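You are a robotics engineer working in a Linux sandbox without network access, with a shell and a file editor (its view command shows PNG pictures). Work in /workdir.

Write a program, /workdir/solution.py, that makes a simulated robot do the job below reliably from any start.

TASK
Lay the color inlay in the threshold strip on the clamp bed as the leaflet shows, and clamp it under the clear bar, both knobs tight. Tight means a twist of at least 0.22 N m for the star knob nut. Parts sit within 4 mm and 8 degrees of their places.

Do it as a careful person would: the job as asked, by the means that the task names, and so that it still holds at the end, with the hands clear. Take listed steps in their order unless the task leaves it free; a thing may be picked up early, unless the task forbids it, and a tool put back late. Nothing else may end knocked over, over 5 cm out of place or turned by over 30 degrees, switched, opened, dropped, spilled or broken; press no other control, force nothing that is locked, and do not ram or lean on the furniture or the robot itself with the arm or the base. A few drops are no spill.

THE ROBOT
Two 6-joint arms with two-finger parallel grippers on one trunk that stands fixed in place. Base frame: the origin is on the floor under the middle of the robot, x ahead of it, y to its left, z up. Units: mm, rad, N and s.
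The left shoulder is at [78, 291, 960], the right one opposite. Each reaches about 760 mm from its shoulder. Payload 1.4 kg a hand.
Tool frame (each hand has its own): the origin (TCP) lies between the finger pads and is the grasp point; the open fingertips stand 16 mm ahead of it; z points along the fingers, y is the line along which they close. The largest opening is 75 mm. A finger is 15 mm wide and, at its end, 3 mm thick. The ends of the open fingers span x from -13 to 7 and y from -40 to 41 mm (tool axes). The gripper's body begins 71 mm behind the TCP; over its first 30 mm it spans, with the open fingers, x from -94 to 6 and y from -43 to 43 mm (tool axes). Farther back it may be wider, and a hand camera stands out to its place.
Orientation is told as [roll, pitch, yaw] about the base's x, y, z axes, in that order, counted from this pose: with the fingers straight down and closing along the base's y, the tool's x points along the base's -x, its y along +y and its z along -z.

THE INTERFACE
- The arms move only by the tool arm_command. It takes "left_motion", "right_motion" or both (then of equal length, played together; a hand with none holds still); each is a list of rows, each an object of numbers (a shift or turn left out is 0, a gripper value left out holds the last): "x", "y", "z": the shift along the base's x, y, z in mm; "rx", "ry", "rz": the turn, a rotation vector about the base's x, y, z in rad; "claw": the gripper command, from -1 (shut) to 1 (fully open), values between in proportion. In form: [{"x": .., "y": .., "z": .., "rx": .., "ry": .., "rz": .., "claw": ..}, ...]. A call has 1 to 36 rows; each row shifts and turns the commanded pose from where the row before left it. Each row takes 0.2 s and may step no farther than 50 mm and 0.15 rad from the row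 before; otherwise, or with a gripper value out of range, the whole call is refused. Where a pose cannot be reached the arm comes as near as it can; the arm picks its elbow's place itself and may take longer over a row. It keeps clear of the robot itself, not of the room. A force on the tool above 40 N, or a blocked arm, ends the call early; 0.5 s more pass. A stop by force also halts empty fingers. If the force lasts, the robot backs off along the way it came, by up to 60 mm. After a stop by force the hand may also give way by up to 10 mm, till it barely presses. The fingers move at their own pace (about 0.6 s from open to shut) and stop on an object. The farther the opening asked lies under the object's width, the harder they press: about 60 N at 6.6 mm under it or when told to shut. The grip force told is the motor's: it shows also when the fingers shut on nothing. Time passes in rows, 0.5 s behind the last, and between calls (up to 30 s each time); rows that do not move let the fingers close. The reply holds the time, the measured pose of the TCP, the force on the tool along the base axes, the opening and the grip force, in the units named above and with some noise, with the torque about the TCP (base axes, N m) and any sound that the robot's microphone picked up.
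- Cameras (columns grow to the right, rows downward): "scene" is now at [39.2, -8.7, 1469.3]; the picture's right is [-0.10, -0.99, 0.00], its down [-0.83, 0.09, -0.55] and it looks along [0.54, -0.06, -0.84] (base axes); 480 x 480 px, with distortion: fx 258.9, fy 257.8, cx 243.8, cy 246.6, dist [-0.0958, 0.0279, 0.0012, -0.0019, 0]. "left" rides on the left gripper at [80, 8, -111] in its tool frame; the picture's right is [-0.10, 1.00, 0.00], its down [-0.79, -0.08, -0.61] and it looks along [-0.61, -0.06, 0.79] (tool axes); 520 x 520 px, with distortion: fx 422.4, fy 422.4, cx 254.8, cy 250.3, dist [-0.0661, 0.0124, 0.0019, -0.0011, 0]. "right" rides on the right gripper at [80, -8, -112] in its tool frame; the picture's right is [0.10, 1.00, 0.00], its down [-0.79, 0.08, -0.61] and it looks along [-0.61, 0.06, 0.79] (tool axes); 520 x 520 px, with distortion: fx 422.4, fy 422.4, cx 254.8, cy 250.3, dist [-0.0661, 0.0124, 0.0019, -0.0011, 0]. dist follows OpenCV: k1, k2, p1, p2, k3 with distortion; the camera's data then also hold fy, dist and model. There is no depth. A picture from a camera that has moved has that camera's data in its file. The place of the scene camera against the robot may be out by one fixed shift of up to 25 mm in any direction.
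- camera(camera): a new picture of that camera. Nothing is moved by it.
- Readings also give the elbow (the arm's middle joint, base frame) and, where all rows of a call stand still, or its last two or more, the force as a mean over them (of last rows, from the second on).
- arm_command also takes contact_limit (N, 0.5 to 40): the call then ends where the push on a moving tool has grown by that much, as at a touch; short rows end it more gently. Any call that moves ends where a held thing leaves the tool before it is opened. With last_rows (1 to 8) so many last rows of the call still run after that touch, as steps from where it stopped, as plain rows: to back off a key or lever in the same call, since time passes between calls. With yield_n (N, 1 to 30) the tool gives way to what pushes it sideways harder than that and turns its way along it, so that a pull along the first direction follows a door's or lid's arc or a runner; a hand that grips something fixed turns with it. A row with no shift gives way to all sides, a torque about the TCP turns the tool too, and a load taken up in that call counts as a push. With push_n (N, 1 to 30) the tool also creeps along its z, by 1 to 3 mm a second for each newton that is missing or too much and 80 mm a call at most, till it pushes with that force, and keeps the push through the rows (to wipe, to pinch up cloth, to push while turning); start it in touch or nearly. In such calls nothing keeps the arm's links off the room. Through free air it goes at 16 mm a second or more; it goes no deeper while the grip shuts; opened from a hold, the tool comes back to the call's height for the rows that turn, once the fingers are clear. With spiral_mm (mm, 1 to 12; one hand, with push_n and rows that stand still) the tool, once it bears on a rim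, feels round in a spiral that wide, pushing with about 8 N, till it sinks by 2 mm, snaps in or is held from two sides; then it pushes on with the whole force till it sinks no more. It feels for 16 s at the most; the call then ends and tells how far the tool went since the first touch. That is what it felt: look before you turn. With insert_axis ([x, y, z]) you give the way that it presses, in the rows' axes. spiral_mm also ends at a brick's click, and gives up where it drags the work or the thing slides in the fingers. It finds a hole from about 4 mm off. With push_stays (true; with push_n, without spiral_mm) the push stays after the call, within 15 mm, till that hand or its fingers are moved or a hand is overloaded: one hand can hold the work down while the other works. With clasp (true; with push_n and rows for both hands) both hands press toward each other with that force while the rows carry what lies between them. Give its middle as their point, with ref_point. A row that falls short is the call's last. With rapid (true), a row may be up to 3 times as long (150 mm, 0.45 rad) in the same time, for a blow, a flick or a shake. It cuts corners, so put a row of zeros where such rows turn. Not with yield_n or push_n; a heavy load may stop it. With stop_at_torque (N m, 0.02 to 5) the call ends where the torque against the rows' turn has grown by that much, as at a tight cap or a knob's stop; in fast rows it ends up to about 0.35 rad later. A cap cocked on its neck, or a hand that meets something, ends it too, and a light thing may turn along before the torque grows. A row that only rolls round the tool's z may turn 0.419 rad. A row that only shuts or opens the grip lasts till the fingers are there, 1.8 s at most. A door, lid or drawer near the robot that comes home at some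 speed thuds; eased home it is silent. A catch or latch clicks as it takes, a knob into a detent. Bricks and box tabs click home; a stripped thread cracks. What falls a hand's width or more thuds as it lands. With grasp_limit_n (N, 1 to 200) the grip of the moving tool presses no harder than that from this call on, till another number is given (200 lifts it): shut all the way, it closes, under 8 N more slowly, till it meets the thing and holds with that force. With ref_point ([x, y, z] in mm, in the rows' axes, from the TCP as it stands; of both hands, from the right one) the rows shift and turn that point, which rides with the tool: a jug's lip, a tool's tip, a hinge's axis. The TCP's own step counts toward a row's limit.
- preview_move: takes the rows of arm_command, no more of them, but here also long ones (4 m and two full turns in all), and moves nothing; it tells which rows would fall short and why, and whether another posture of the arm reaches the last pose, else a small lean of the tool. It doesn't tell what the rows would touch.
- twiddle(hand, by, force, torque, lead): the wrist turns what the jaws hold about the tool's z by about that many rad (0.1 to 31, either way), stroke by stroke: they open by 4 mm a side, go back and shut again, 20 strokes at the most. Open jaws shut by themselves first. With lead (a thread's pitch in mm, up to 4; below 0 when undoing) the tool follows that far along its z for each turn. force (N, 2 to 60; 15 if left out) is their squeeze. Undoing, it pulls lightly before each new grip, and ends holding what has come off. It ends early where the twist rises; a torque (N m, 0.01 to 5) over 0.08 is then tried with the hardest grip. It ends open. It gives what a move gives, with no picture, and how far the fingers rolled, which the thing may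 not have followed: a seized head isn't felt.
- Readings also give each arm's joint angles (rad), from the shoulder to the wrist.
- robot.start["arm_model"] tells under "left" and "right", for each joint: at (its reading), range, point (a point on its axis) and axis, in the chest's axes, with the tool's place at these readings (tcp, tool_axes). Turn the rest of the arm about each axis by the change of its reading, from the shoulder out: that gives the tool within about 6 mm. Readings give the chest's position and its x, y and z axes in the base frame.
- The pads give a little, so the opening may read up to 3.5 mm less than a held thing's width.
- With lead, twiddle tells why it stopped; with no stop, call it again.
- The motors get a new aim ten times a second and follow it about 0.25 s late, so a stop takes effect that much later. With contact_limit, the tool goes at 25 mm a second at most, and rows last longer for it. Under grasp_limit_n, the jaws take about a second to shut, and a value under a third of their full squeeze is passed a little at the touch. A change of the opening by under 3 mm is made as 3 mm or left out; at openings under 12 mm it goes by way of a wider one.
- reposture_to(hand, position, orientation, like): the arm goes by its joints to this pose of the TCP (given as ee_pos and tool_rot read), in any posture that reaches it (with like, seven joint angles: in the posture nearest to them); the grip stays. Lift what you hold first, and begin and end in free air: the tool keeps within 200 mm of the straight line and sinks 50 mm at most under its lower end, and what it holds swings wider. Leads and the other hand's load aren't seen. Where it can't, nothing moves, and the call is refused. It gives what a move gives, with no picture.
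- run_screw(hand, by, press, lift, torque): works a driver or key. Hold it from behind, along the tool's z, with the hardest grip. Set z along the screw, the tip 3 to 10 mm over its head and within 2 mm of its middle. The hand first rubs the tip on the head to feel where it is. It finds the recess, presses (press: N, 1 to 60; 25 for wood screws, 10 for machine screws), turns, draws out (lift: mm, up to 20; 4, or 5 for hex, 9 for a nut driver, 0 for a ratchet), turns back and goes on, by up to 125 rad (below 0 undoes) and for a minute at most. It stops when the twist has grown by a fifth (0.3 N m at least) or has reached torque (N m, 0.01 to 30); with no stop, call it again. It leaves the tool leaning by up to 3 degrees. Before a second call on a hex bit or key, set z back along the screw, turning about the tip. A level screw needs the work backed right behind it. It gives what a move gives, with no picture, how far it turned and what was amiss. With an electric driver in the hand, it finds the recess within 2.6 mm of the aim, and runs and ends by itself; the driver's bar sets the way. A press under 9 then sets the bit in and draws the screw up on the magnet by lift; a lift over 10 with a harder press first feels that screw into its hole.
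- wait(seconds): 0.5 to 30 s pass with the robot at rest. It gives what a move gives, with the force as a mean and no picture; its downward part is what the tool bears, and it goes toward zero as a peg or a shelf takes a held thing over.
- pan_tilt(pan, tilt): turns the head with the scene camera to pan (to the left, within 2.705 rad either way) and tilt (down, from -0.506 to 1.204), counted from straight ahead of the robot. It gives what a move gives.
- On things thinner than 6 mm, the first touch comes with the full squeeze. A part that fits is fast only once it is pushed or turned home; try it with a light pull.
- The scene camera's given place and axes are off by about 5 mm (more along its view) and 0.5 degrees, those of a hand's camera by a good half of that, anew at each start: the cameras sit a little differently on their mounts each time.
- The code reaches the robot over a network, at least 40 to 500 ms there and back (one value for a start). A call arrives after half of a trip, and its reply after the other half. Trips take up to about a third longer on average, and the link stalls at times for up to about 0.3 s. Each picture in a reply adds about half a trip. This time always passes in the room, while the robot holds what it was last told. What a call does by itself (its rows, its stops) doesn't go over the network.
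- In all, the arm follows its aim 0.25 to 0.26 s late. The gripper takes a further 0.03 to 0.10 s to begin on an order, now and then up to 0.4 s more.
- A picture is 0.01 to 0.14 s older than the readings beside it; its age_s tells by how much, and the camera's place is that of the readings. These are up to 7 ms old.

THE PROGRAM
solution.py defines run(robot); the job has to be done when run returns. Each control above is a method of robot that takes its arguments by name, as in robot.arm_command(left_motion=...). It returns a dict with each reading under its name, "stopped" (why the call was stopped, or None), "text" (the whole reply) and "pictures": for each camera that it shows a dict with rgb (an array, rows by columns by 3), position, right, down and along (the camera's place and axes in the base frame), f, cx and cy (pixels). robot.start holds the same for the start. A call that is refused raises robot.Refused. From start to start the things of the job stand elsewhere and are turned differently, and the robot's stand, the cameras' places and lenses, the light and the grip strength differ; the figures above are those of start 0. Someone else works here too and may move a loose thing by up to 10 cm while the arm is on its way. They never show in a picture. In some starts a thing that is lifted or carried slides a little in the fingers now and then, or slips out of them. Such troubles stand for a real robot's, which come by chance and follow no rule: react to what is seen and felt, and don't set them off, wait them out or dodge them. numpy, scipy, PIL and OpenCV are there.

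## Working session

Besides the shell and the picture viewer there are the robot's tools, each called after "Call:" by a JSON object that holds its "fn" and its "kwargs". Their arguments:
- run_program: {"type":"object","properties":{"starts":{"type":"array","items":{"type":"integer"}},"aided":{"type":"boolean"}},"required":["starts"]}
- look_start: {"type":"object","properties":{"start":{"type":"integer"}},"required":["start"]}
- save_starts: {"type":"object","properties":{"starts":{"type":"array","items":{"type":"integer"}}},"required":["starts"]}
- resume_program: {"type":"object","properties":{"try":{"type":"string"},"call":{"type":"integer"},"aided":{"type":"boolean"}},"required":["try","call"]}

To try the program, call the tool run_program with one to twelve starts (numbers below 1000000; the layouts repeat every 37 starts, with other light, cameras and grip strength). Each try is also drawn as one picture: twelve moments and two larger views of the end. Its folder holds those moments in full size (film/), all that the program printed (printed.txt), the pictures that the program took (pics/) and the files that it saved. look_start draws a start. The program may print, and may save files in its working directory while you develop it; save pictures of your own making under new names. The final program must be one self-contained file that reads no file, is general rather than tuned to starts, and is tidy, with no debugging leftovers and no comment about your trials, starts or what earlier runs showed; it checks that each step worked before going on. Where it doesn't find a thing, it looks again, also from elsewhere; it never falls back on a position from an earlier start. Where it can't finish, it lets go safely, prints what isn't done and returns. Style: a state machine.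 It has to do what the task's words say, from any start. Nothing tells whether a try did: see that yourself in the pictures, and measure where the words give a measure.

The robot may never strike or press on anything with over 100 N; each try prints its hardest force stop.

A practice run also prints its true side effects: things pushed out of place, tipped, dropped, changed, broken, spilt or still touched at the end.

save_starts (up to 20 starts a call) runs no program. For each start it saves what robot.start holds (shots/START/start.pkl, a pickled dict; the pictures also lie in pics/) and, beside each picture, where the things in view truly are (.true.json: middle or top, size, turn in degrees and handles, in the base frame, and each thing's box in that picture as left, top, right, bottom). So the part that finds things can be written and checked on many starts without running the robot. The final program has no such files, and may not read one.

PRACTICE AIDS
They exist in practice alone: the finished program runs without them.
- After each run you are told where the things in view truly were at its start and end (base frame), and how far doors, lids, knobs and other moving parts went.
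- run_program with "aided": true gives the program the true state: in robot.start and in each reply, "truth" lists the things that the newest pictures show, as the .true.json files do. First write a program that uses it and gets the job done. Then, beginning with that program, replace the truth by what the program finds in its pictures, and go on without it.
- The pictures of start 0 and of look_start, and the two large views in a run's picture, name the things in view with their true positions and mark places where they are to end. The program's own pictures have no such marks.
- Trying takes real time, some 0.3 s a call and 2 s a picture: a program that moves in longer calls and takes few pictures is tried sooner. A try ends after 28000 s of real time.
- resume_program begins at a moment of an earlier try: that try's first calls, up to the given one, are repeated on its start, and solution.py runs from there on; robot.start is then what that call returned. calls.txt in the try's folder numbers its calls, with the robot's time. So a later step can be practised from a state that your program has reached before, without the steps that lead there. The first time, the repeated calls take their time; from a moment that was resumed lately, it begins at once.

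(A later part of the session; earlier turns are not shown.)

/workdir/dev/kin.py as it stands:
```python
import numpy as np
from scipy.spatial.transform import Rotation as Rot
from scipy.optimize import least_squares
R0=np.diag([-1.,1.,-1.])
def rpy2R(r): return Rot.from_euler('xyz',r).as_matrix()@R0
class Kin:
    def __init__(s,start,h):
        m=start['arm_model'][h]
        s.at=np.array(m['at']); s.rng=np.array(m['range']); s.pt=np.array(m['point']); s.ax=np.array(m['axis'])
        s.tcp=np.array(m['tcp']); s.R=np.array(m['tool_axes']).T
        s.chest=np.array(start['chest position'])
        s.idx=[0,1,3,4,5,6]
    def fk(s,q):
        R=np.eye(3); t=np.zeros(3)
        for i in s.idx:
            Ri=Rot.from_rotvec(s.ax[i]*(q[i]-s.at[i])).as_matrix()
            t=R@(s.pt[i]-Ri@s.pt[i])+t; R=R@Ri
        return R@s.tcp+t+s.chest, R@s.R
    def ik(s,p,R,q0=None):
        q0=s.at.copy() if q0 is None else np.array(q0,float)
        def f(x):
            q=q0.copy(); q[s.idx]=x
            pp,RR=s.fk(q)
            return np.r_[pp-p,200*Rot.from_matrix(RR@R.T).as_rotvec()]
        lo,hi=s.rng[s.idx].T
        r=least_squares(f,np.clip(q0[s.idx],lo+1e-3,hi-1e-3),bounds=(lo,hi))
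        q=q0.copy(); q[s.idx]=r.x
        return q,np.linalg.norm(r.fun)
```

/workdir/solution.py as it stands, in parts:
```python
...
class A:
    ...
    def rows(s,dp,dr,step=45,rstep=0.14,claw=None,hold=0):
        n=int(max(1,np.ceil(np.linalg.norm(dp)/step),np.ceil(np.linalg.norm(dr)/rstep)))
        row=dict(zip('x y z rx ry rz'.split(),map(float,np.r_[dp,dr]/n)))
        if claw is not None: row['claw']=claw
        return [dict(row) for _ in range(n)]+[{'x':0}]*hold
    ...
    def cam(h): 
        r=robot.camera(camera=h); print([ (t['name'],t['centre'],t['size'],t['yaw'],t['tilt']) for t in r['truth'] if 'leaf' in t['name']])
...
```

View /tmp/m.png

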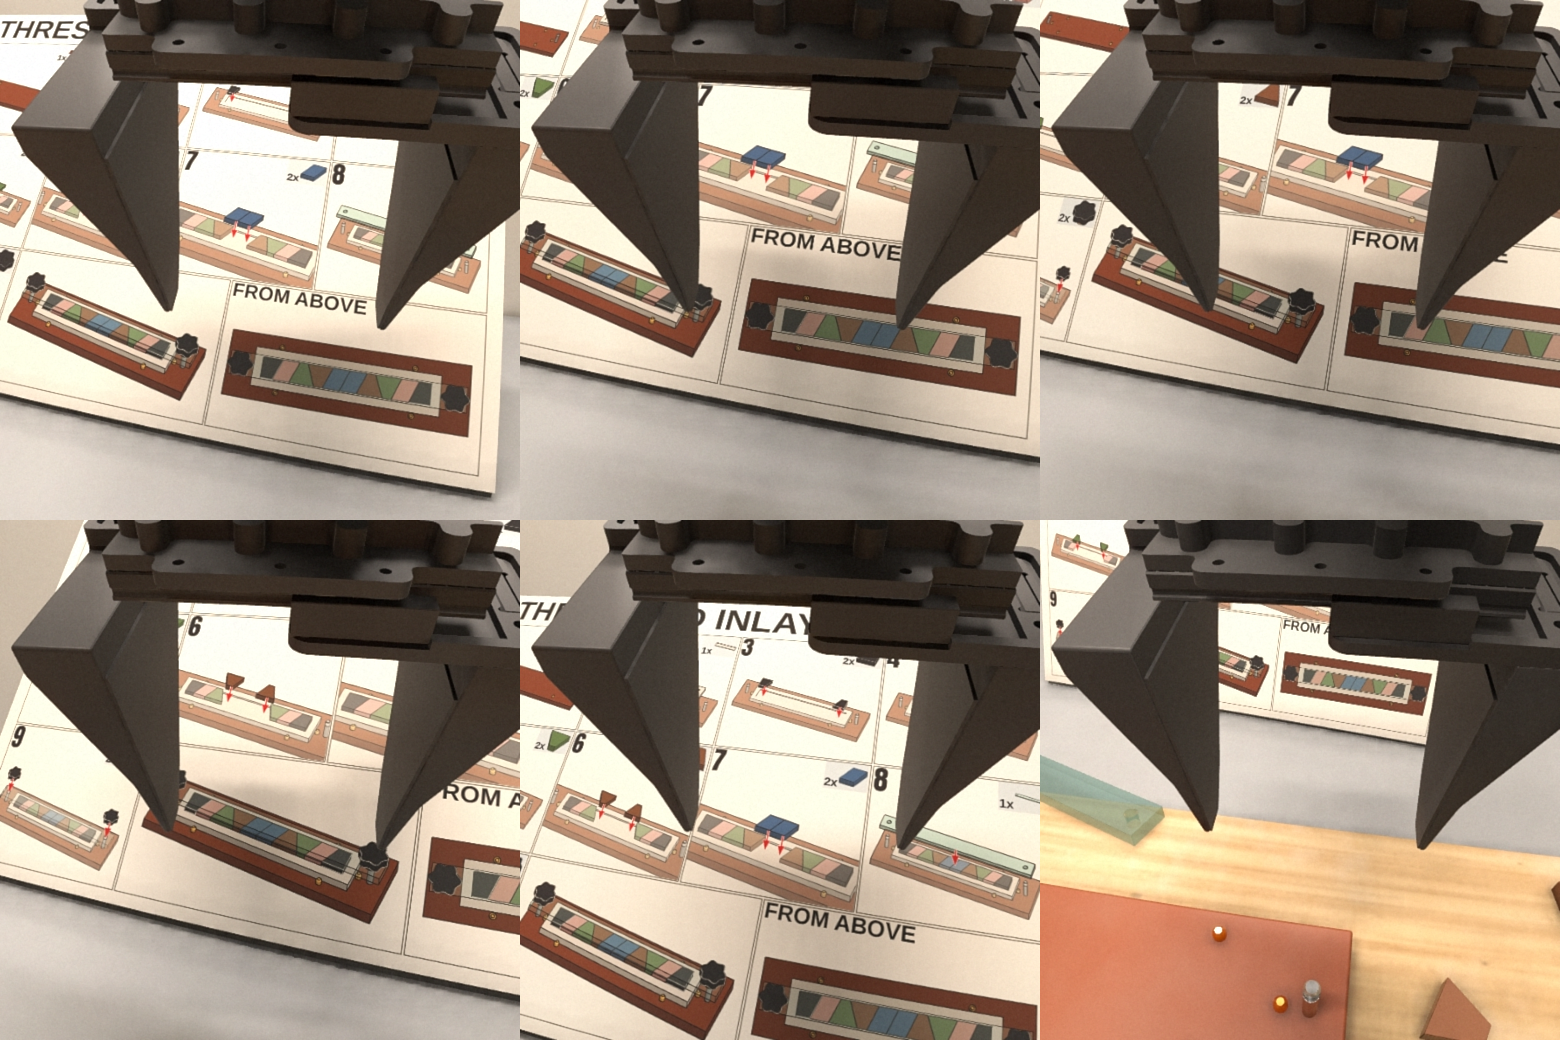

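View /tmp/m2.png

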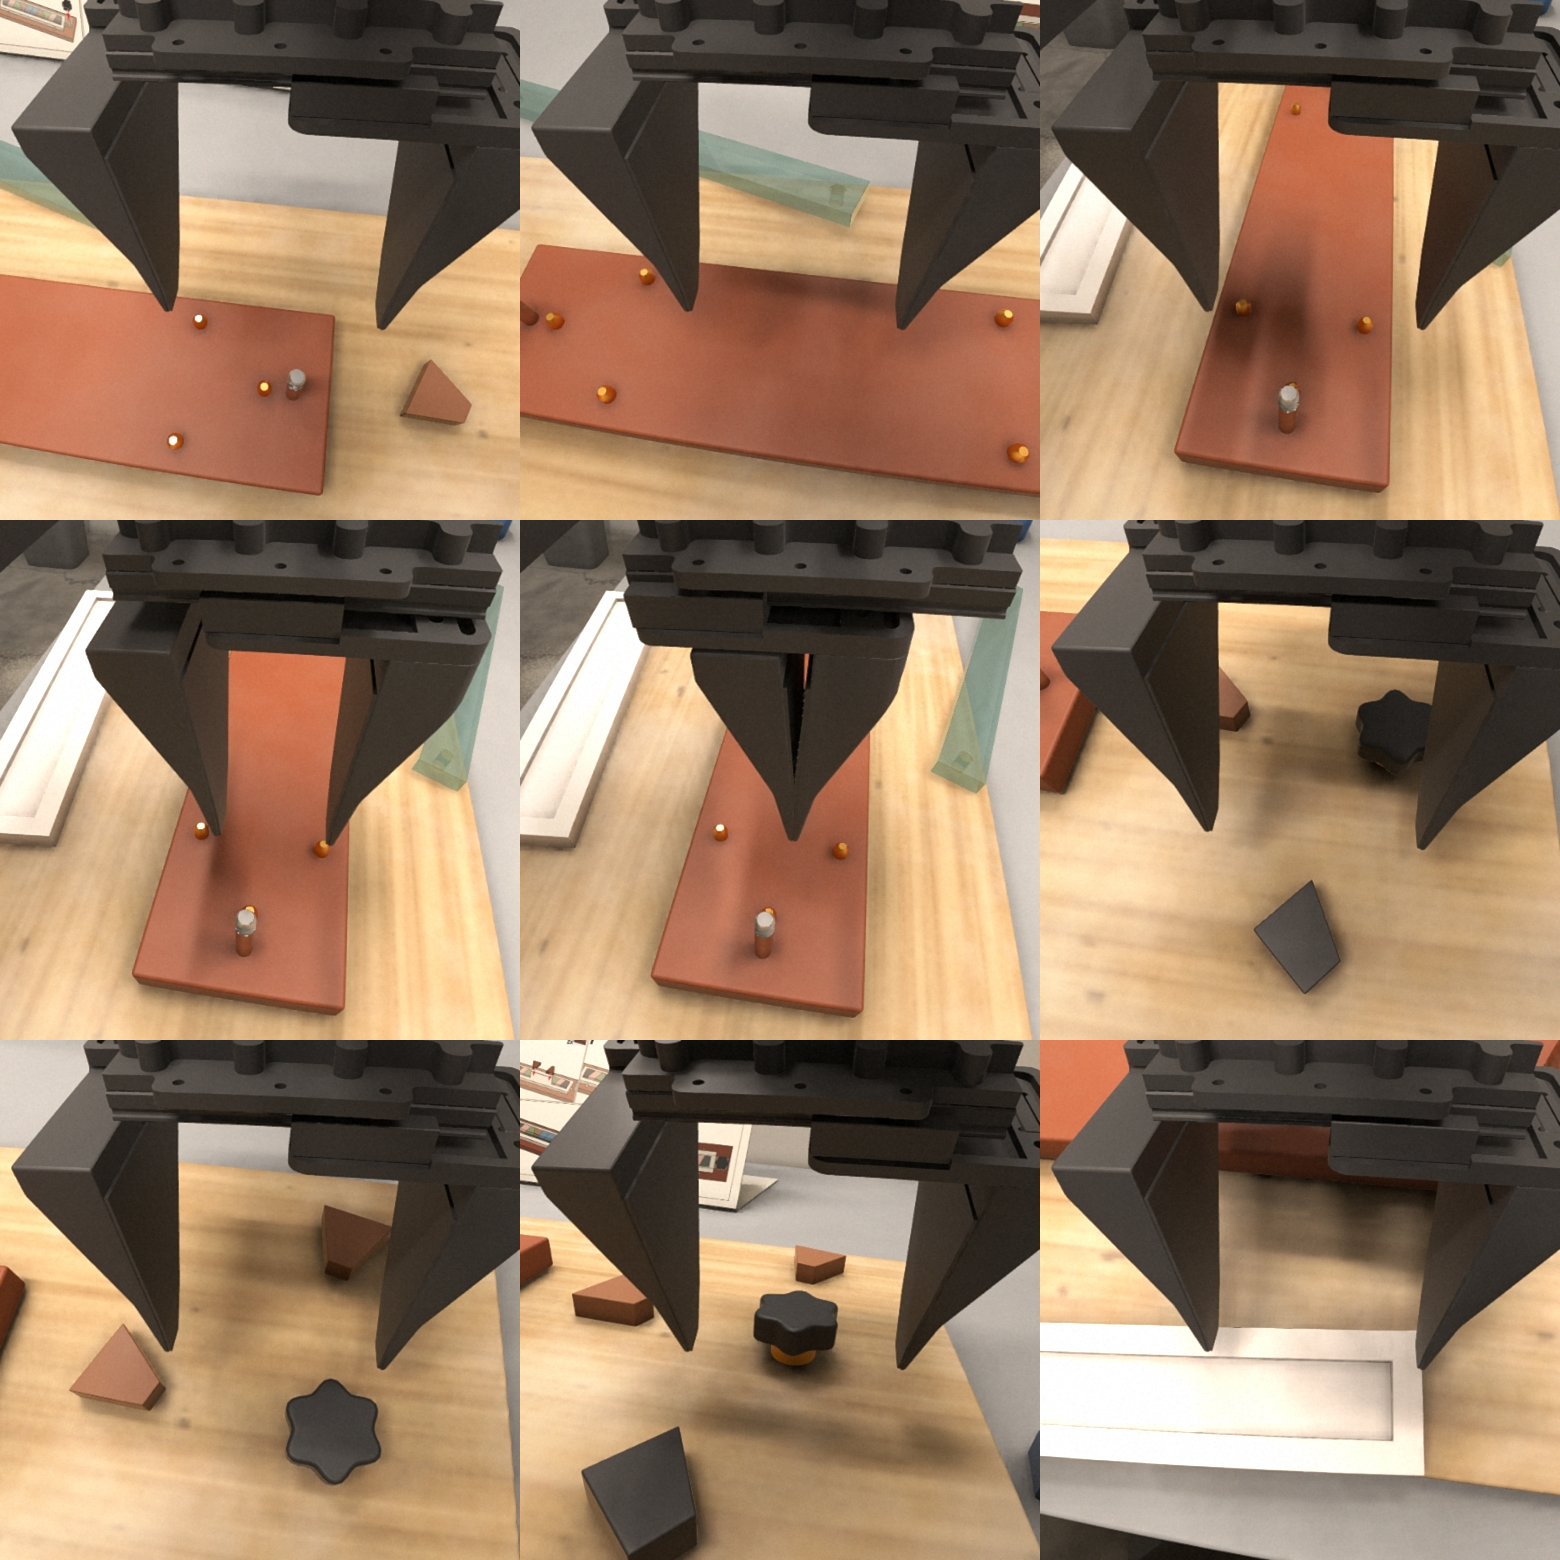

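```bash
cd /workdir; cat > dev/cam.py <<'EOF'
import numpy as np, cv2, json
def load(path):
    p=json.load(open(path+'.json')); p={k:(np.array(v,float) if isinstance(v,list) else v) for k,v in p.items()}
    p['rgb']=cv2.imread(path+'.png')[:,:,::-1].copy(); return p
def Kd(p): return np.array([[p['f'],0,p['cx']],[0,p.get('fy',p['f']),p['cy']],[0,0,1.]]),np.array(p['dist'],float)
def undist(p,uv):
    K,d=Kd(p); return cv2.undistortPoints(np.array(uv,float).reshape(-1,1,2),K,d).reshape(-1,2)
def projn(p,xy):
    K,d=Kd(p); xy=np.asarray(xy,float); x,y=xy[...,0],xy[...,1]; r2=x*x+y*y; k=1+d[0]*r2+d[1]*r2*r2+d[4]*r2**3
    return np.stack([K[0,0]*(x*k+2*d[2]*x*y+d[3]*(r2+2*x*x))+K[0,2],K[1,1]*(y*k+d[2]*(r2+2*y*y)+2*d[3]*x*y)+K[1,2]],-1)
def Rc(p): return np.array([p['right'],p['down'],p['along']]).T
def proj(p,P):
    c=(np.asarray(P,float)-p['position'])@Rc(p); return projn(p,c[...,:2]/c[...,2:])
def zoom(p,u,v,w,h,s,flip=False):
    M=np.array([[1/s,0,u],[0,1/s,v]],float)
    im=cv2.warpAffine(p['rgb'],M,(w*s,h*s),flags=cv2.INTER_CUBIC|cv2.WARP_INVERSE_MAP)[:,:,::-1].copy()
    for x in range(-(-u//20)*20,u+w,20): cv2.line(im,((x-u)*s,0),((x-u)*s,8),(255,0,0)); cv2.putText(im,str(x),((x-u)*s+2,18),0,.4,(255,0,0))
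    for y in range(-(-v//20)*20,v+h,20): cv2.line(im,(0,(y-v)*s),(8,(y-v)*s),(255,0,0)); cv2.putText(im,str(y),(10,(y-v)*s+4),0,.4,(255,0,0))
    return im
EOF
cat > /tmp/t.py <<'EOF'
import sys; sys.path.insert(0,'/workdir/dev')
from cam import *
out=[]
for f,c in [('004',[(232,329),(473,366),(469,437),(220,390)]),('007',[(231,279),(500,317),(497,395),(219,349)])]:
    p=load(f'runs/004_start4/pics/{f}_right')
    uv=519-np.array(c,float)
    # refine corners from the red mask
    im=p['rgb'].astype(float); red=((im[...,0]-im[...,1])>35)&(im[...,1]<90)
    m=np.zeros((520,520),np.uint8); cv2.fillConvexPoly(m,np.int32(uv),1); m=cv2.dilate(m,np.ones((9,9)))
    ys,xs=np.nonzero(red&(m>0)); n=undist(p,np.c_[xs,ys])*420
    hull=cv2.convexHull(n.astype(np.float32)); q=cv2.approxPolyN(hull,4).reshape(4,2)/420
    n0=undist(p,uv); q=np.array([q[np.argmin(np.linalg.norm(q-a,axis=1))] for a in n0])
    H=cv2.getPerspectiveTransform(np.float32([[-172,48],[172,48],[172,-48],[-172,-48]]),np.float32(q))
    s=4.4
    X,Y=np.meshgrid(np.arange(-180,180,1/s),np.arange(55,-55,-1/s))
    h=np.stack([X,Y,np.ones_like(X)],-1)@H.T
    m=projn(p,h[...,:2]/h[...,2:]).astype(np.float32)
    o=cv2.remap(p['rgb'],m[...,0],m[...,1],cv2.INTER_CUBIC)[:,:,::-1].copy()
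    o=np.clip(o*1.3,0,255).astype(np.uint8)
    for x in range(-170,171,10):
        u=int((x+180)*s); cv2.line(o,(u,int(33*s)),(u,int(36*s)),(255,0,0)); cv2.line(o,(u,int(74*s)),(u,int(77*s)),(255,0,0)); cv2.putText(o,str(x),(u-12,int(32*s)),0,.4,(255,0,0))
    out.append(o)
cv2.imwrite('/tmp/m.png',np.vstack(out))
EOF
python3 /tmp/t.py
```

```text
(no output)
```

View /tmp/m.png

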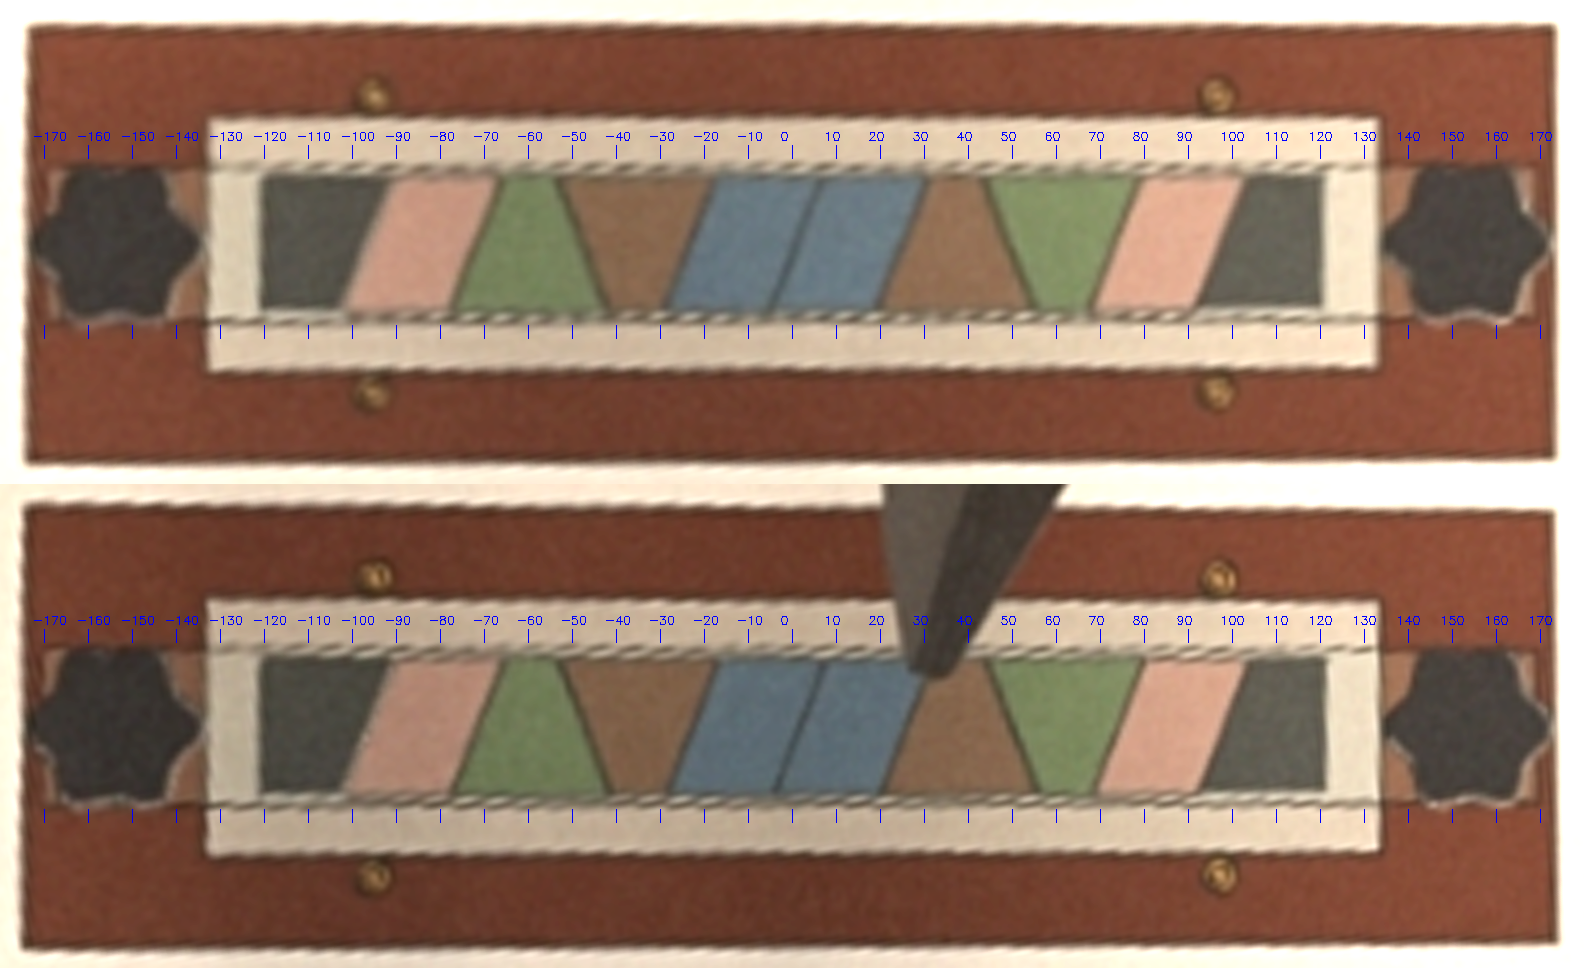

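```bash
cd /workdir; cat > /tmp/t.py <<'EOF'
import sys; sys.path.insert(0,'/workdir/dev')
from kin import *
import pickle
np.set_printoptions(precision=3,suppress=True,linewidth=150)
st=pickle.load(open('/workdir/shots/3/start.pkl','rb'))
for h in ['left','right']:
    k=Kin(st,h)
    q=np.zeros(7); q[5]=np.pi/2; q[3]=np.pi/2; q[4]=np.pi/2
    R=np.eye(3); t=np.zeros(3)
    for i in k.idx:
        print(h,i,R@k.pt[i]+t,R@k.ax[i])
        Ri=Rot.from_rotvec(k.ax[i]*(q[i]-k.at[i])).as_matrix()
        t=R@(k.pt[i]-Ri@k.pt[i])+t; R=R@Ri
    print(k.fk(q))
EOF
python3 /tmp/t.py
```

```text
left 0 [ 60.  300.  -40.9] [ 0.  0. -1.]
left 1 [ 79.948 299.977   0.   ] [-0.  1.  0.]
left 3 [ 80.041 299.989 264.056] [-0.  1. -0.]
left 4 [325.02  299.964 324.011] [-0.  1. -0.]
left 5 [364.483 300.007 250.032] [ 1. -0.  0.]
left 6 [324.984 300.012 214.699] [-0.  0.  1.]
(array([ 281.214,  299.905, 1043.705]), array([[-1.,  0.,  0.],
       [ 0.,  1., -0.],
       [-0., -0., -1.]]))
right 0 [  60.  -300.   -40.9] [0. 0. 1.]
right 1 [  79.985 -299.994    0.   ] [0. 1. 0.]
right 3 [  80.035 -299.996  263.969] [ 0.  1. -0.]
right 4 [ 324.916 -300.007  324.051] [0. 1. 0.]
right 5 [ 364.454 -300.02   249.988] [-1.  0. -0.]
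right 6 [ 324.978 -300.012  214.747] [ 0. -0. -1.]
(array([ 281.184, -300.068, 1043.729]), array([[-1.,  0.,  0.],
       [-0.,  1., -0.],
       [-0., -0., -1.]]))
```

```bash
cd /workdir; cat > dev/kin2.py <<'EOF'
import numpy as np
from scipy.spatial.transform import Rotation as Rot
R0=np.diag([-1.,1.,-1.])
def Rx(a): c,s=np.cos(a),np.sin(a); return np.array([[1,0,0],[0,c,-s],[0,s,c]])
def Ry(a): c,s=np.cos(a),np.sin(a); return np.array([[c,0,s],[0,1,0],[-s,0,c]])
def Rz(a): c,s=np.cos(a),np.sin(a); return np.array([[c,-s,0],[s,c,0],[0,0,1]])
def att(yaw,lean=0,roll=0): return Rz(yaw)@Rx(roll)@Ry(lean)@R0
LO=np.array([-2.583,-1.536,0.035,-1.536,0.035,-2.059]); HI=np.array([3.019,2.059,3.054,1.536,3.107,2.059])
L1,L2,BEND=264.,np.hypot(245,60),np.arctan2(60,245)
def ik(h,p,R):
    s=1 if h=='right' else -1
    w=np.asarray(p,float)-43.8*R[:,0]-166.3*R[:,2]-[60,-300*s,960]
    a=np.arctan2(w[1],w[0]); Ra=Rz(-a)@R; z=Ra[:,2]
    tip=np.arctan2(-z[0],-z[2]); side=np.arcsin(np.clip(z[1],-1,1))
    M=Rx(-side)@Ry(-tip)@Ra@R0.T
    roll=np.arctan2(M[1,0],M[0,0])
    r=np.hypot(w[0],w[1])-20+74*np.sin(tip); hgt=w[2]+74*np.cos(tip)
    d=np.hypot(r,hgt)
    c=np.clip((d*d-L1*L1-L2*L2)/(2*L1*L2),-1,1); e=np.arccos(c)
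    q2=np.arctan2(r,hgt)-np.arctan2(L2*np.sin(e),L1+L2*c); q4=e+BEND
    q5=tip+np.pi-q2-q4
    return np.array([s*a,q2,q4,q5,np.pi/2-s*side,-s*roll]),L1+L2-d
def ok(h,p,R,m=0.06,dm=6):
    q,d=ik(h,p,R); return d>dm and np.all(q>LO+m) and np.all(q<HI-m)
EOF
cat > /tmp/t.py <<'EOF'
import sys; sys.path.insert(0,'/workdir/dev')
from kin2 import *
from kin import Kin,rpy2R
import pickle
np.set_printoptions(precision=3,suppress=True,linewidth=150)
st=pickle.load(open('/workdir/shots/3/start.pkl','rb'))
for h in ['left','right']:
    k=Kin(st,h); print(k.ik(np.array([450,100.,900]),rpy2R([0.2,-0.3,0.5]))[0], ik(h,[450,100.,900],rpy2R([0.2,-0.3,0.5])))
def rng(h,p,yaw,roll=0):
    L=[l for l in range(-70,71,2) if ok(h,p,att(np.radians(yaw),np.radians(l),np.radians(roll)))]
    return (L[0],L[-1]) if L else None
print('piece placement, right arm: lean ranges for yaw +90 / -90, and with 8 deg roll')
for x in [417,467,517,567]:
    for y in [-240,-180,-120,-60,0,40,90]:
        print(x,y,rng('right',[x,y,790],90),rng('right',[x,y,790],-90),'|',rng('right',[x,y,790],90,-8),rng('right',[x,y,790],-90,8))
print('vertical yaw ranges at stud')
for x in [417,467,517,567]:
    for y in [-270,-220,-170,-120,-70]:
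        L=[a for a in range(-180,181,4) if ok('right',[x,y,820],att(np.radians(a)))]
        seg=np.split(L,np.nonzero(np.diff(L)>4)[0]+1) if L else []
        print(x,y,[(int(s[0]),int(s[-1])) for s in seg])
EOF
python3 /tmp/t.py
```

```text
[0.525 0.814 0.    0.992 1.357 1.929 1.059] (array([0.525, 0.814, 0.991, 1.357, 1.929, 1.059]), np.float64(35.93963123337181))
[0.743 1.225 0.    0.241 1.304 1.448 0.24 ] (array([0.743, 1.227, 0.24 , 1.336, 1.447, 0.234]), np.float64(-13.899411994965476))
piece placement, right arm: lean ranges for yaw +90 / -90, and with 8 deg roll
417 -240 (-64, 60) (-38, 70) | (-62, 64) (-34, 70)
417 -180 (-70, 50) (-24, 70) | (-70, 54) (-20, 70)
417 -120 (-70, 36) (-8, 70) | (-70, 42) (-4, 70)
417 -60 (-70, 24) (14, 64) | (-70, 30) (18, 66)
417 0 (-70, 10) None | (-70, 16) None
417 40 (-70, 0) None | (-70, 6) None
417 90 (-70, -12) None | (-70, -6) None
467 -240 (-66, 54) (-40, 70) | (-64, 58) (-38, 70)
467 -180 (-70, 40) (-28, 70) | (-70, 48) (-26, 70)
467 -120 (-70, 26) (-14, 70) | (-70, 34) (-10, 70)
467 -60 (-70, 12) (4, 68) | (-70, 20) (8, 68)
467 0 (-70, -4) None | (-70, 6) None
467 40 (-70, -14) None | (-70, -4) None
467 90 (-70, -24) None | (-70, -16) None
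517 -240 (-68, 42) (-44, 70) | (-66, 50) (-42, 70)
517 -180 (-70, 26) (-32, 70) | (-70, 36) (-30, 70)
517 -120 (-70, 8) (-20, 70) | (-70, 20) (-16, 70)
517 -60 (-70, -8) (-4, 70) | (-70, 6) (0, 70)
517 0 (-70, -20) (28, 40) | (-70, -8) (28, 44)
517 40 (-70, -30) None | (-70, -18) None
517 90 (-70, -40) None | (-70, -30) None
567 -240 (-62, 8) (-28, 46) | (-68, 30) (-44, 58)
567 -180 (-70, -8) (-12, 66) | (-70, 14) (-34, 70)
567 -120 (-70, -20) (0, 70) | (-70, 0) (-20, 70)
567 -60 (-70, -32) (14, 70) | (-70, -14) (-6, 70)
567 0 (-70, -44) (26, 52) | (-70, -28) (14, 54)
567 40 (-70, -50) None | (-70, -36) None
567 90 (-70, -60) None | (-70, -48) None
vertical yaw ranges at stud
417 -270 [(-116, 124)]
417 -220 [(-108, 132)]
417 -170 [(-100, 140)]
417 -120 [(-92, 144)]
417 -70 [(-84, 152)]
467 -270 [(-112, 124)]
467 -220 [(-108, 128)]
467 -170 [(-100, 136)]
467 -120 [(-92, 140)]
467 -70 [(-88, 148)]
517 -270 [(-112, 120)]
517 -220 [(-108, 128)]
517 -170 [(-100, 132)]
517 -120 [(-96, -32), (72, 140)]
517 -70 [(-92, -56), (108, 144)]
567 -270 [(-112, -76), (80, 120)]
567 -220 [(-108, -76), (96, 124)]
567 -170 [(-104, -84), (112, 132)]
567 -120 [(136, 136)]
567 -70 []
```

```bash
cd /workdir; cat >> dev/kin2.py <<'EOF'
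def fk(h,q):
    s=1 if h=='right' else -1
    tip=q[1]+q[2]+q[3]-np.pi; b=q[1]+q[2]-BEND
    r=20+L1*np.sin(q[1])+L2*np.sin(b)-74*np.sin(tip); z=L1*np.cos(q[1])+L2*np.cos(b)-74*np.cos(tip)
    A=Rz(s*q[0]); R=A@Ry(tip)@Rx(s*(np.pi/2-q[4]))@Rz(-s*q[5])@R0
    return A@[r,0,z]+[60,-300*s,960]+43.8*R[:,0]+166.3*R[:,2],R
def rpy2R(r): return Rot.from_euler('xyz',r).as_matrix()@R0
def rv(R): return Rot.from_matrix(R).as_rotvec()
class A:
    def __init__(s,robot): s.r=robot; s.last=robot.start; s.log=[]
    def pose(s,h): return np.array(s.last[h+'_ee_pos'],float), rpy2R(s.last[h+'_tool_rot'])
    def send(s,h,rows,**kw):
        for i in range(0,len(rows),36): s.last=s.r.arm_command(**{h+'_motion':rows[i:i+36]},**kw)
        return s.last
    def path(s,h,poses,claw=None,hold=0,**kw):
        p,R=s.pose(h); rows=[]
        for p1,R1 in poses:
            row=dict(zip('x y z rx ry rz'.split(),map(float,np.r_[p1-p,rv(R1@R.T)]))); p,R=p1,R1
            if claw is not None: row['claw']=claw
            rows.append(row)
        return s.send(h,rows+[{'x':0}]*hold,**kw)
    def joint(s,h,p,R,**kw):
        q0=ik(h,*s.pose(h))[0]; q1=ik(h,p,R)[0]
        for n in range(1,100):
            P=[fk(h,q0+(q1-q0)*i/n) for i in range(n+1)]
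            if all(np.linalg.norm(a[0]-b[0])<42 and np.linalg.norm(rv(a[1]@b[1].T))<0.135 for a,b in zip(P,P[1:])): break
        return s.path(h,P[1:],**kw)
    def line(s,h,p,R,step=40,**kw):
        p0,Ra=s.pose(h); dr=rv(R@Ra.T); p=np.array(p,float)
        n=int(max(1,np.ceil(np.linalg.norm(p-p0)/step),np.ceil(np.linalg.norm(dr)/0.14)))
        return s.path(h,[(p0+(p-p0)*i/n,Rot.from_rotvec(dr*i/n).as_matrix()@Ra) for i in range(1,n+1)],**kw)
    def shot(s,h):
        r=s.r.camera(camera=h); s.log.append(dict(h=h,pic=r['pictures'][h],rd={k:v for k,v in s.last.items() if k not in('pictures','text')},keys=list(r))); return r
EOF
cat dev/kin2.py > solution.py; cat >> solution.py <<'EOF'
import pickle,json
def run(robot):
    a=A(robot); rs=np.random.RandomState(1)
    a.joint('left',np.array([200,480,1000]),att(0)); a.joint('right',np.array([200,-480,1000]),att(0))
    r=a.shot('scene')
    bed=np.array([t for t in r['truth'] if 'bed' in t['name']][0]['centre'],float); bed[2]=768
    print(bed,list(r))
    for h,s in (('right',1),('left',-1)):
        views=[]
        while len(views)<22:
            R=att(rs.uniform(-2.2,2.2),rs.uniform(-.6,.6),rs.uniform(-.35,.35))
            tgt=bed+[0,-s*rs.uniform(60,150),0]
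            d=R@np.array([-0.42,0,0.9]); cam=tgt-d*rs.uniform(190,270); p=cam-R@[80,0,-111]
            if p[2]>845 and cam[2]>890 and (p+R@[-94,0,-71])[2]>875 and ok(h,p,R) and p[0]<bed[0]+90: views.append((p,R))
        views.sort(key=lambda v:ik(h,*v)[0][5]); views=views[::2]+views[1::2][::-1]
        for p,R in views:
            p0,Ra=a.pose(h)
            a.joint(h,p+[0,0,0],R,hold=1); a.shot(h)
        a.joint(h,np.array([400,-300*s,900]),att(0),hold=1)
        for c in (1,0.5,0,-0.5,-1):
            a.send(h,[{'claw':c}]+[{'x':0}]*2); a.shot(h)
        a.send(h,[{'claw':1}])
        a.joint(h,np.array([200,-480*s,1000]),att(0))
    pickle.dump(a.log,open('log.pkl','wb'))
    # small-step behaviour
    h='right'; out=[]
    for base,R in ((np.array([500,-150,880.]),att(1.57,-0.3)),(np.array([450,-200,880.]),att(-1.57,0.))):
        a.joint(h,base,R)
        for hold in (0,3):
            for k in range(5):
                tgt=base+rs.uniform(-8,8,3); errs=[]
                for j in range(5):
                    a.line(h,tgt,R,hold=hold); p,Rm=a.pose(h); errs.append(np.round(p-tgt,1).tolist())
                print(hold,errs,np.round(np.degrees(rv(Rm@R.T)),2))
EOF
python3 - <<'EOF'
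import sys; sys.path.insert(0,'/workdir/dev')
from kin2 import *
for h in('left','right'):
    print(fk(h,ik(h,[400,100 if h=='left' else -100,900],att(.5,.2,.1))[0]),att(.5,.2,.1))
EOF
```

```text
(array([400., 100., 900.]), array([[-0.85058049, -0.47703041, -0.22125736],
       [-0.48727478,  0.8731983 , -0.00938149],
       [ 0.19767681,  0.09983342, -0.97517033]])) [[-0.85058049 -0.47703041 -0.22125736]
 [-0.48727478  0.8731983  -0.00938149]
 [ 0.19767681  0.09983342 -0.97517033]]
(array([ 400., -100.,  900.]), array([[-0.85058049, -0.47703041, -0.22125736],
       [-0.48727478,  0.8731983 , -0.00938149],
       [ 0.19767681,  0.09983342, -0.97517033]])) [[-0.85058049 -0.47703041 -0.22125736]
 [-0.48727478  0.8731983  -0.00938149]
 [ 0.19767681  0.09983342 -0.97517033]]
```

Call:
{"fn": "run_program", "kwargs": {"starts": [3,4,8], "aided": true}}

```text
start 3: the program crashed; ended at 3 s after 3 calls; force stops 0; side effects: none; picture: runs/005_start3/film.png
truly, at the start (base frame, mm): grooved threshold strip middle [412.0, 17.0, 758.0], turned -84.0 degrees; blue inlay piece middle [410.0, 364.0, 758.0], turned 11.0 degrees; blue inlay piece middle [355.0, -270.0, 758.0], turned 155.0 degrees; brown inlay piece middle [663.0, -234.0, 754.0], turned 70.0 degrees; brown inlay piece middle [521.0, -328.0, 758.0], turned 164.0 degrees; green inlay piece middle [603.0, -234.0, 758.0], turned -179.0 degrees; green inlay piece middle [518.0, 287.0, 758.0], turned -10.0 degrees; pink inlay piece middle [360.0, 221.0, 758.0], turned -121.0 degrees; pink inlay piece middle [593.0, 329.0, 758.0], turned -125.0 degrees; black inlay piece middle [483.0, 369.0, 758.0], turned -24.0 degrees; black inlay piece middle [453.0, -382.0, 758.0], turned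 48.0 degrees; clear pressure bar middle [617.0, -20.0, 758.0], turned -90.0 degrees; star knob nut middle [447.0, 211.0, 763.0], turned 169.0 degrees; star knob nut middle [587.0, -305.0, 763.0], turned -172.0 degrees
truly, at the end (base frame, mm): grooved threshold strip middle [412.0, 17.0, 758.0], turned -84.0 degrees; blue inlay piece middle [410.0, 364.0, 758.0], turned 11.0 degrees; blue inlay piece middle [355.0, -270.0, 758.0], turned 155.0 degrees; brown inlay piece middle [663.0, -234.0, 754.0], turned 70.0 degrees; brown inlay piece middle [521.0, -328.0, 758.0], turned 164.0 degrees; green inlay piece middle [603.0, -234.0, 758.0], turned -179.0 degrees; green inlay piece middle [518.0, 287.0, 758.0], turned -10.0 degrees; pink inlay piece middle [360.0, 221.0, 758.0], turned -121.0 degrees; pink inlay piece middle [593.0, 329.0, 758.0], turned -125.0 degrees; black inlay piece middle [483.0, 369.0, 758.0], turned -24.0 degrees; black inlay piece middle [453.0, -382.0, 758.0], turned 48.0 degrees; clear pressure bar middle [617.0, -20.0, 758.0], turned -90.0 degrees; star knob nut middle [447.0, 211.0, 763.0], turned 169.0 degrees; star knob nut middle [587.0, -305.0, 763.0], turned -172.0 degrees
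Traceback (most recent call last):
  File "solution.py", line 63, in run
    bed=np.array([t for t in r['truth'] if 'bed' in t['name']][0]['centre'],float); bed[2]=768
                 ~~~~~~~~~~~~~~~~~~~~~~~~~~~~~~~~~~~~~~~~~~~~~^^^
IndexError: list index out of range

start 4: the program crashed; ended at 4 s after 3 calls; force stops 0; side effects: none; picture: runs/005_start4/film.png
truly, at the start (base frame, mm): grooved threshold strip middle [258.0, -49.0, 758.0], turned 96.0 degrees; blue inlay piece middle [252.0, 296.0, 758.0], turned 8.0 degrees; blue inlay piece middle [358.0, -499.0, 746.0], turned -15.0 degrees; brown inlay piece middle [425.0, -305.0, 758.0], turned 155.0 degrees; brown inlay piece middle [503.0, -394.0, 758.0], turned 75.0 degrees; green inlay piece middle [263.0, -491.0, 750.0], turned 44.0 degrees; green inlay piece middle [442.0, 234.0, 758.0], turned -112.0 degrees; pink inlay piece middle [466.0, 305.0, 758.0], turned 112.0 degrees; pink inlay piece middle [327.0, 169.0, 758.0], turned -36.0 degrees; black inlay piece middle [386.0, 326.0, 758.0], turned -52.0 degrees; black inlay piece middle [322.0, -363.0, 758.0], turned 138.0 degrees; clear pressure bar middle [578.0, 71.0, 755.0], turned 72.0 degrees; star knob nut middle [412.0, 173.0, 763.0], turned -76.0 degrees; star knob nut middle [413.0, -391.0, 763.0], turned -113.0 degrees; inlay clamp bed middle [417.0, -70.0, 782.0], turned -90.0 degrees; inlay parts board middle [397.0, -70.0, 746.0], turned -90.0 degrees
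truly, at the end (base frame, mm): grooved threshold strip middle [258.0, -49.0, 758.0], turned 96.0 degrees; blue inlay piece middle [252.0, 296.0, 758.0], turned 8.0 degrees; blue inlay piece middle [358.0, -499.0, 746.0], turned -15.0 degrees; brown inlay piece middle [425.0, -305.0, 758.0], turned 155.0 degrees; brown inlay piece middle [503.0, -394.0, 758.0], turned 75.0 degrees; green inlay piece middle [263.0, -491.0, 750.0], turned 44.0 degrees; green inlay piece middle [442.0, 234.0, 758.0], turned -112.0 degrees; pink inlay piece middle [466.0, 305.0, 758.0], turned 112.0 degrees; pink inlay piece middle [327.0, 169.0, 758.0], turned -36.0 degrees; black inlay piece middle [386.0, 326.0, 758.0], turned -52.0 degrees; black inlay piece middle [322.0, -363.0, 758.0], turned 138.0 degrees; clear pressure bar middle [578.0, 71.0, 755.0], turned 72.0 degrees; star knob nut middle [412.0, 173.0, 763.0], turned -76.0 degrees; star knob nut middle [413.0, -391.0, 763.0], turned -113.0 degrees
Traceback (most recent call last):
  File "solution.py", line 63, in run
    bed=np.array([t for t in r['truth'] if 'bed' in t['name']][0]['centre'],float); bed[2]=768
                 ~~~~~~~~~~~~~~~~~~~~~~~~~~~~~~~~~~~~~~~~~~~~~^^^
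IndexError: list index out of range

start 8: the program crashed; ended at 4 s after 3 calls; force stops 0; side effects: none; picture: runs/005_start8/film.png
truly, at the start (base frame, mm): grooved threshold strip middle [352.0, -20.0, 758.0], turned -90.0 degrees; blue inlay piece middle [337.0, 210.0, 758.0], turned -80.0 degrees; blue inlay piece middle [576.0, -235.0, 758.0], turned -79.0 degrees; brown inlay piece middle [306.0, -367.0, 758.0], turned 86.0 degrees; brown inlay piece middle [464.0, -446.0, 746.0], turned 26.0 degrees; green inlay piece middle [285.0, -222.0, 755.0], turned 130.0 degrees; green inlay piece middle [434.0, 210.0, 758.0], turned -137.0 degrees; pink inlay piece middle [555.0, 213.0, 758.0], turned 21.0 degrees; pink inlay piece middle [325.0, 315.0, 758.0], turned 124.0 degrees; black inlay piece middle [351.0, 392.0, 753.0], turned 168.0 degrees; black inlay piece middle [322.0, -450.0, 746.0], turned 75.0 degrees; clear pressure bar middle [635.0, -136.0, 746.0], turned -91.0 degrees; star knob nut middle [478.0, 320.0, 763.0], turned 137.0 degrees; star knob nut middle [278.0, -295.0, 752.0], turned 136.0 degrees; inlay clamp bed middle [467.0, -20.0, 782.0], turned -90.0 degrees; inlay parts board middle [447.0, -20.0, 746.0], turned -90.0 degrees
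truly, at the end (base frame, mm): grooved threshold strip middle [352.0, -20.0, 758.0], turned -90.0 degrees; blue inlay piece middle [337.0, 210.0, 758.0], turned -80.0 degrees; blue inlay piece middle [576.0, -235.0, 758.0], turned -79.0 degrees; brown inlay piece middle [306.0, -367.0, 758.0], turned 86.0 degrees; brown inlay piece middle [464.0, -446.0, 746.0], turned 26.0 degrees; green inlay piece middle [285.0, -222.0, 755.0], turned 130.0 degrees; green inlay piece middle [434.0, 210.0, 758.0], turned -137.0 degrees; pink inlay piece middle [555.0, 213.0, 758.0], turned 21.0 degrees; pink inlay piece middle [325.0, 315.0, 758.0], turned 124.0 degrees; black inlay piece middle [351.0, 392.0, 753.0], turned 168.0 degrees; black inlay piece middle [322.0, -450.0, 746.0], turned 75.0 degrees; clear pressure bar middle [635.0, -136.0, 746.0], turned -91.0 degrees; star knob nut middle [478.0, 320.0, 763.0], turned 137.0 degrees; star knob nut middle [278.0, -295.0, 752.0], turned 136.0 degrees
Traceback (most recent call last):
  File "solution.py", line 63, in run
    bed=np.array([t for t in r['truth'] if 'bed' in t['name']][0]['centre'],float); bed[2]=768
                 ~~~~~~~~~~~~~~~~~~~~~~~~~~~~~~~~~~~~~~~~~~~~~^^^
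IndexError: list index out of range
```

```bash
cd /workdir; ls runs runs/005*; cat runs/005*/printed.txt
```

```text
runs:
002_start1
003_start3
004_start4
005_start3
005_start4
005_start8

runs/005_start3:
calls.txt
film
film.png
pics
printed.txt
solution.py

runs/005_start4:
calls.txt
film
film.png
pics
printed.txt
solution.py

runs/005_start8:
calls.txt
film
film.png
pics
printed.txt
solution.py
Traceback (most recent call last):
  File "solution.py", line 63, in run
    bed=np.array([t for t in r['truth'] if 'bed' in t['name']][0]['centre'],float); bed[2]=768
                 ~~~~~~~~~~~~~~~~~~~~~~~~~~~~~~~~~~~~~~~~~~~~~^^^
IndexError: list index out of range
Traceback (most recent call last):
  File "solution.py", line 63, in run
    bed=np.array([t for t in r['truth'] if 'bed' in t['name']][0]['centre'],float); bed[2]=768
                 ~~~~~~~~~~~~~~~~~~~~~~~~~~~~~~~~~~~~~~~~~~~~~^^^
IndexError: list index out of range
Traceback (most recent call last):
  File "solution.py", line 63, in run
    bed=np.array([t for t in r['truth'] if 'bed' in t['name']][0]['centre'],float); bed[2]=768
                 ~~~~~~~~~~~~~~~~~~~~~~~~~~~~~~~~~~~~~~~~~~~~~^^^
IndexError: list index out of range
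```

```bash
cd /workdir; python3 - <<'EOF'
s=open('solution.py').read()
s=s.replace("bed=np.array([t for t in r['truth'] if 'bed' in t['name']][0]['centre'],float); bed[2]=768",
"""import cv2
    p=r['pictures']['scene']; im=p['rgb'].astype(float); m=((im[...,0]>1.45*im[...,1])&(im[...,0]>70)).astype(np.uint8)
    n,lab,stt,cen=cv2.connectedComponentsWithStats(m); i=1+np.argmax(stt[1:,4]*(abs(cen[1:,0]-240)<100))
    d=p['along']+p['right']*(cen[i,0]-p['cx'])/p['f']+p['down']*(cen[i,1]-p['cy'])/p['f']; bed=p['position']+d*(768-p['position'][2])/d[2]""")
open('solution.py','w').write(s)
EOF
```

```text
(no output)
```

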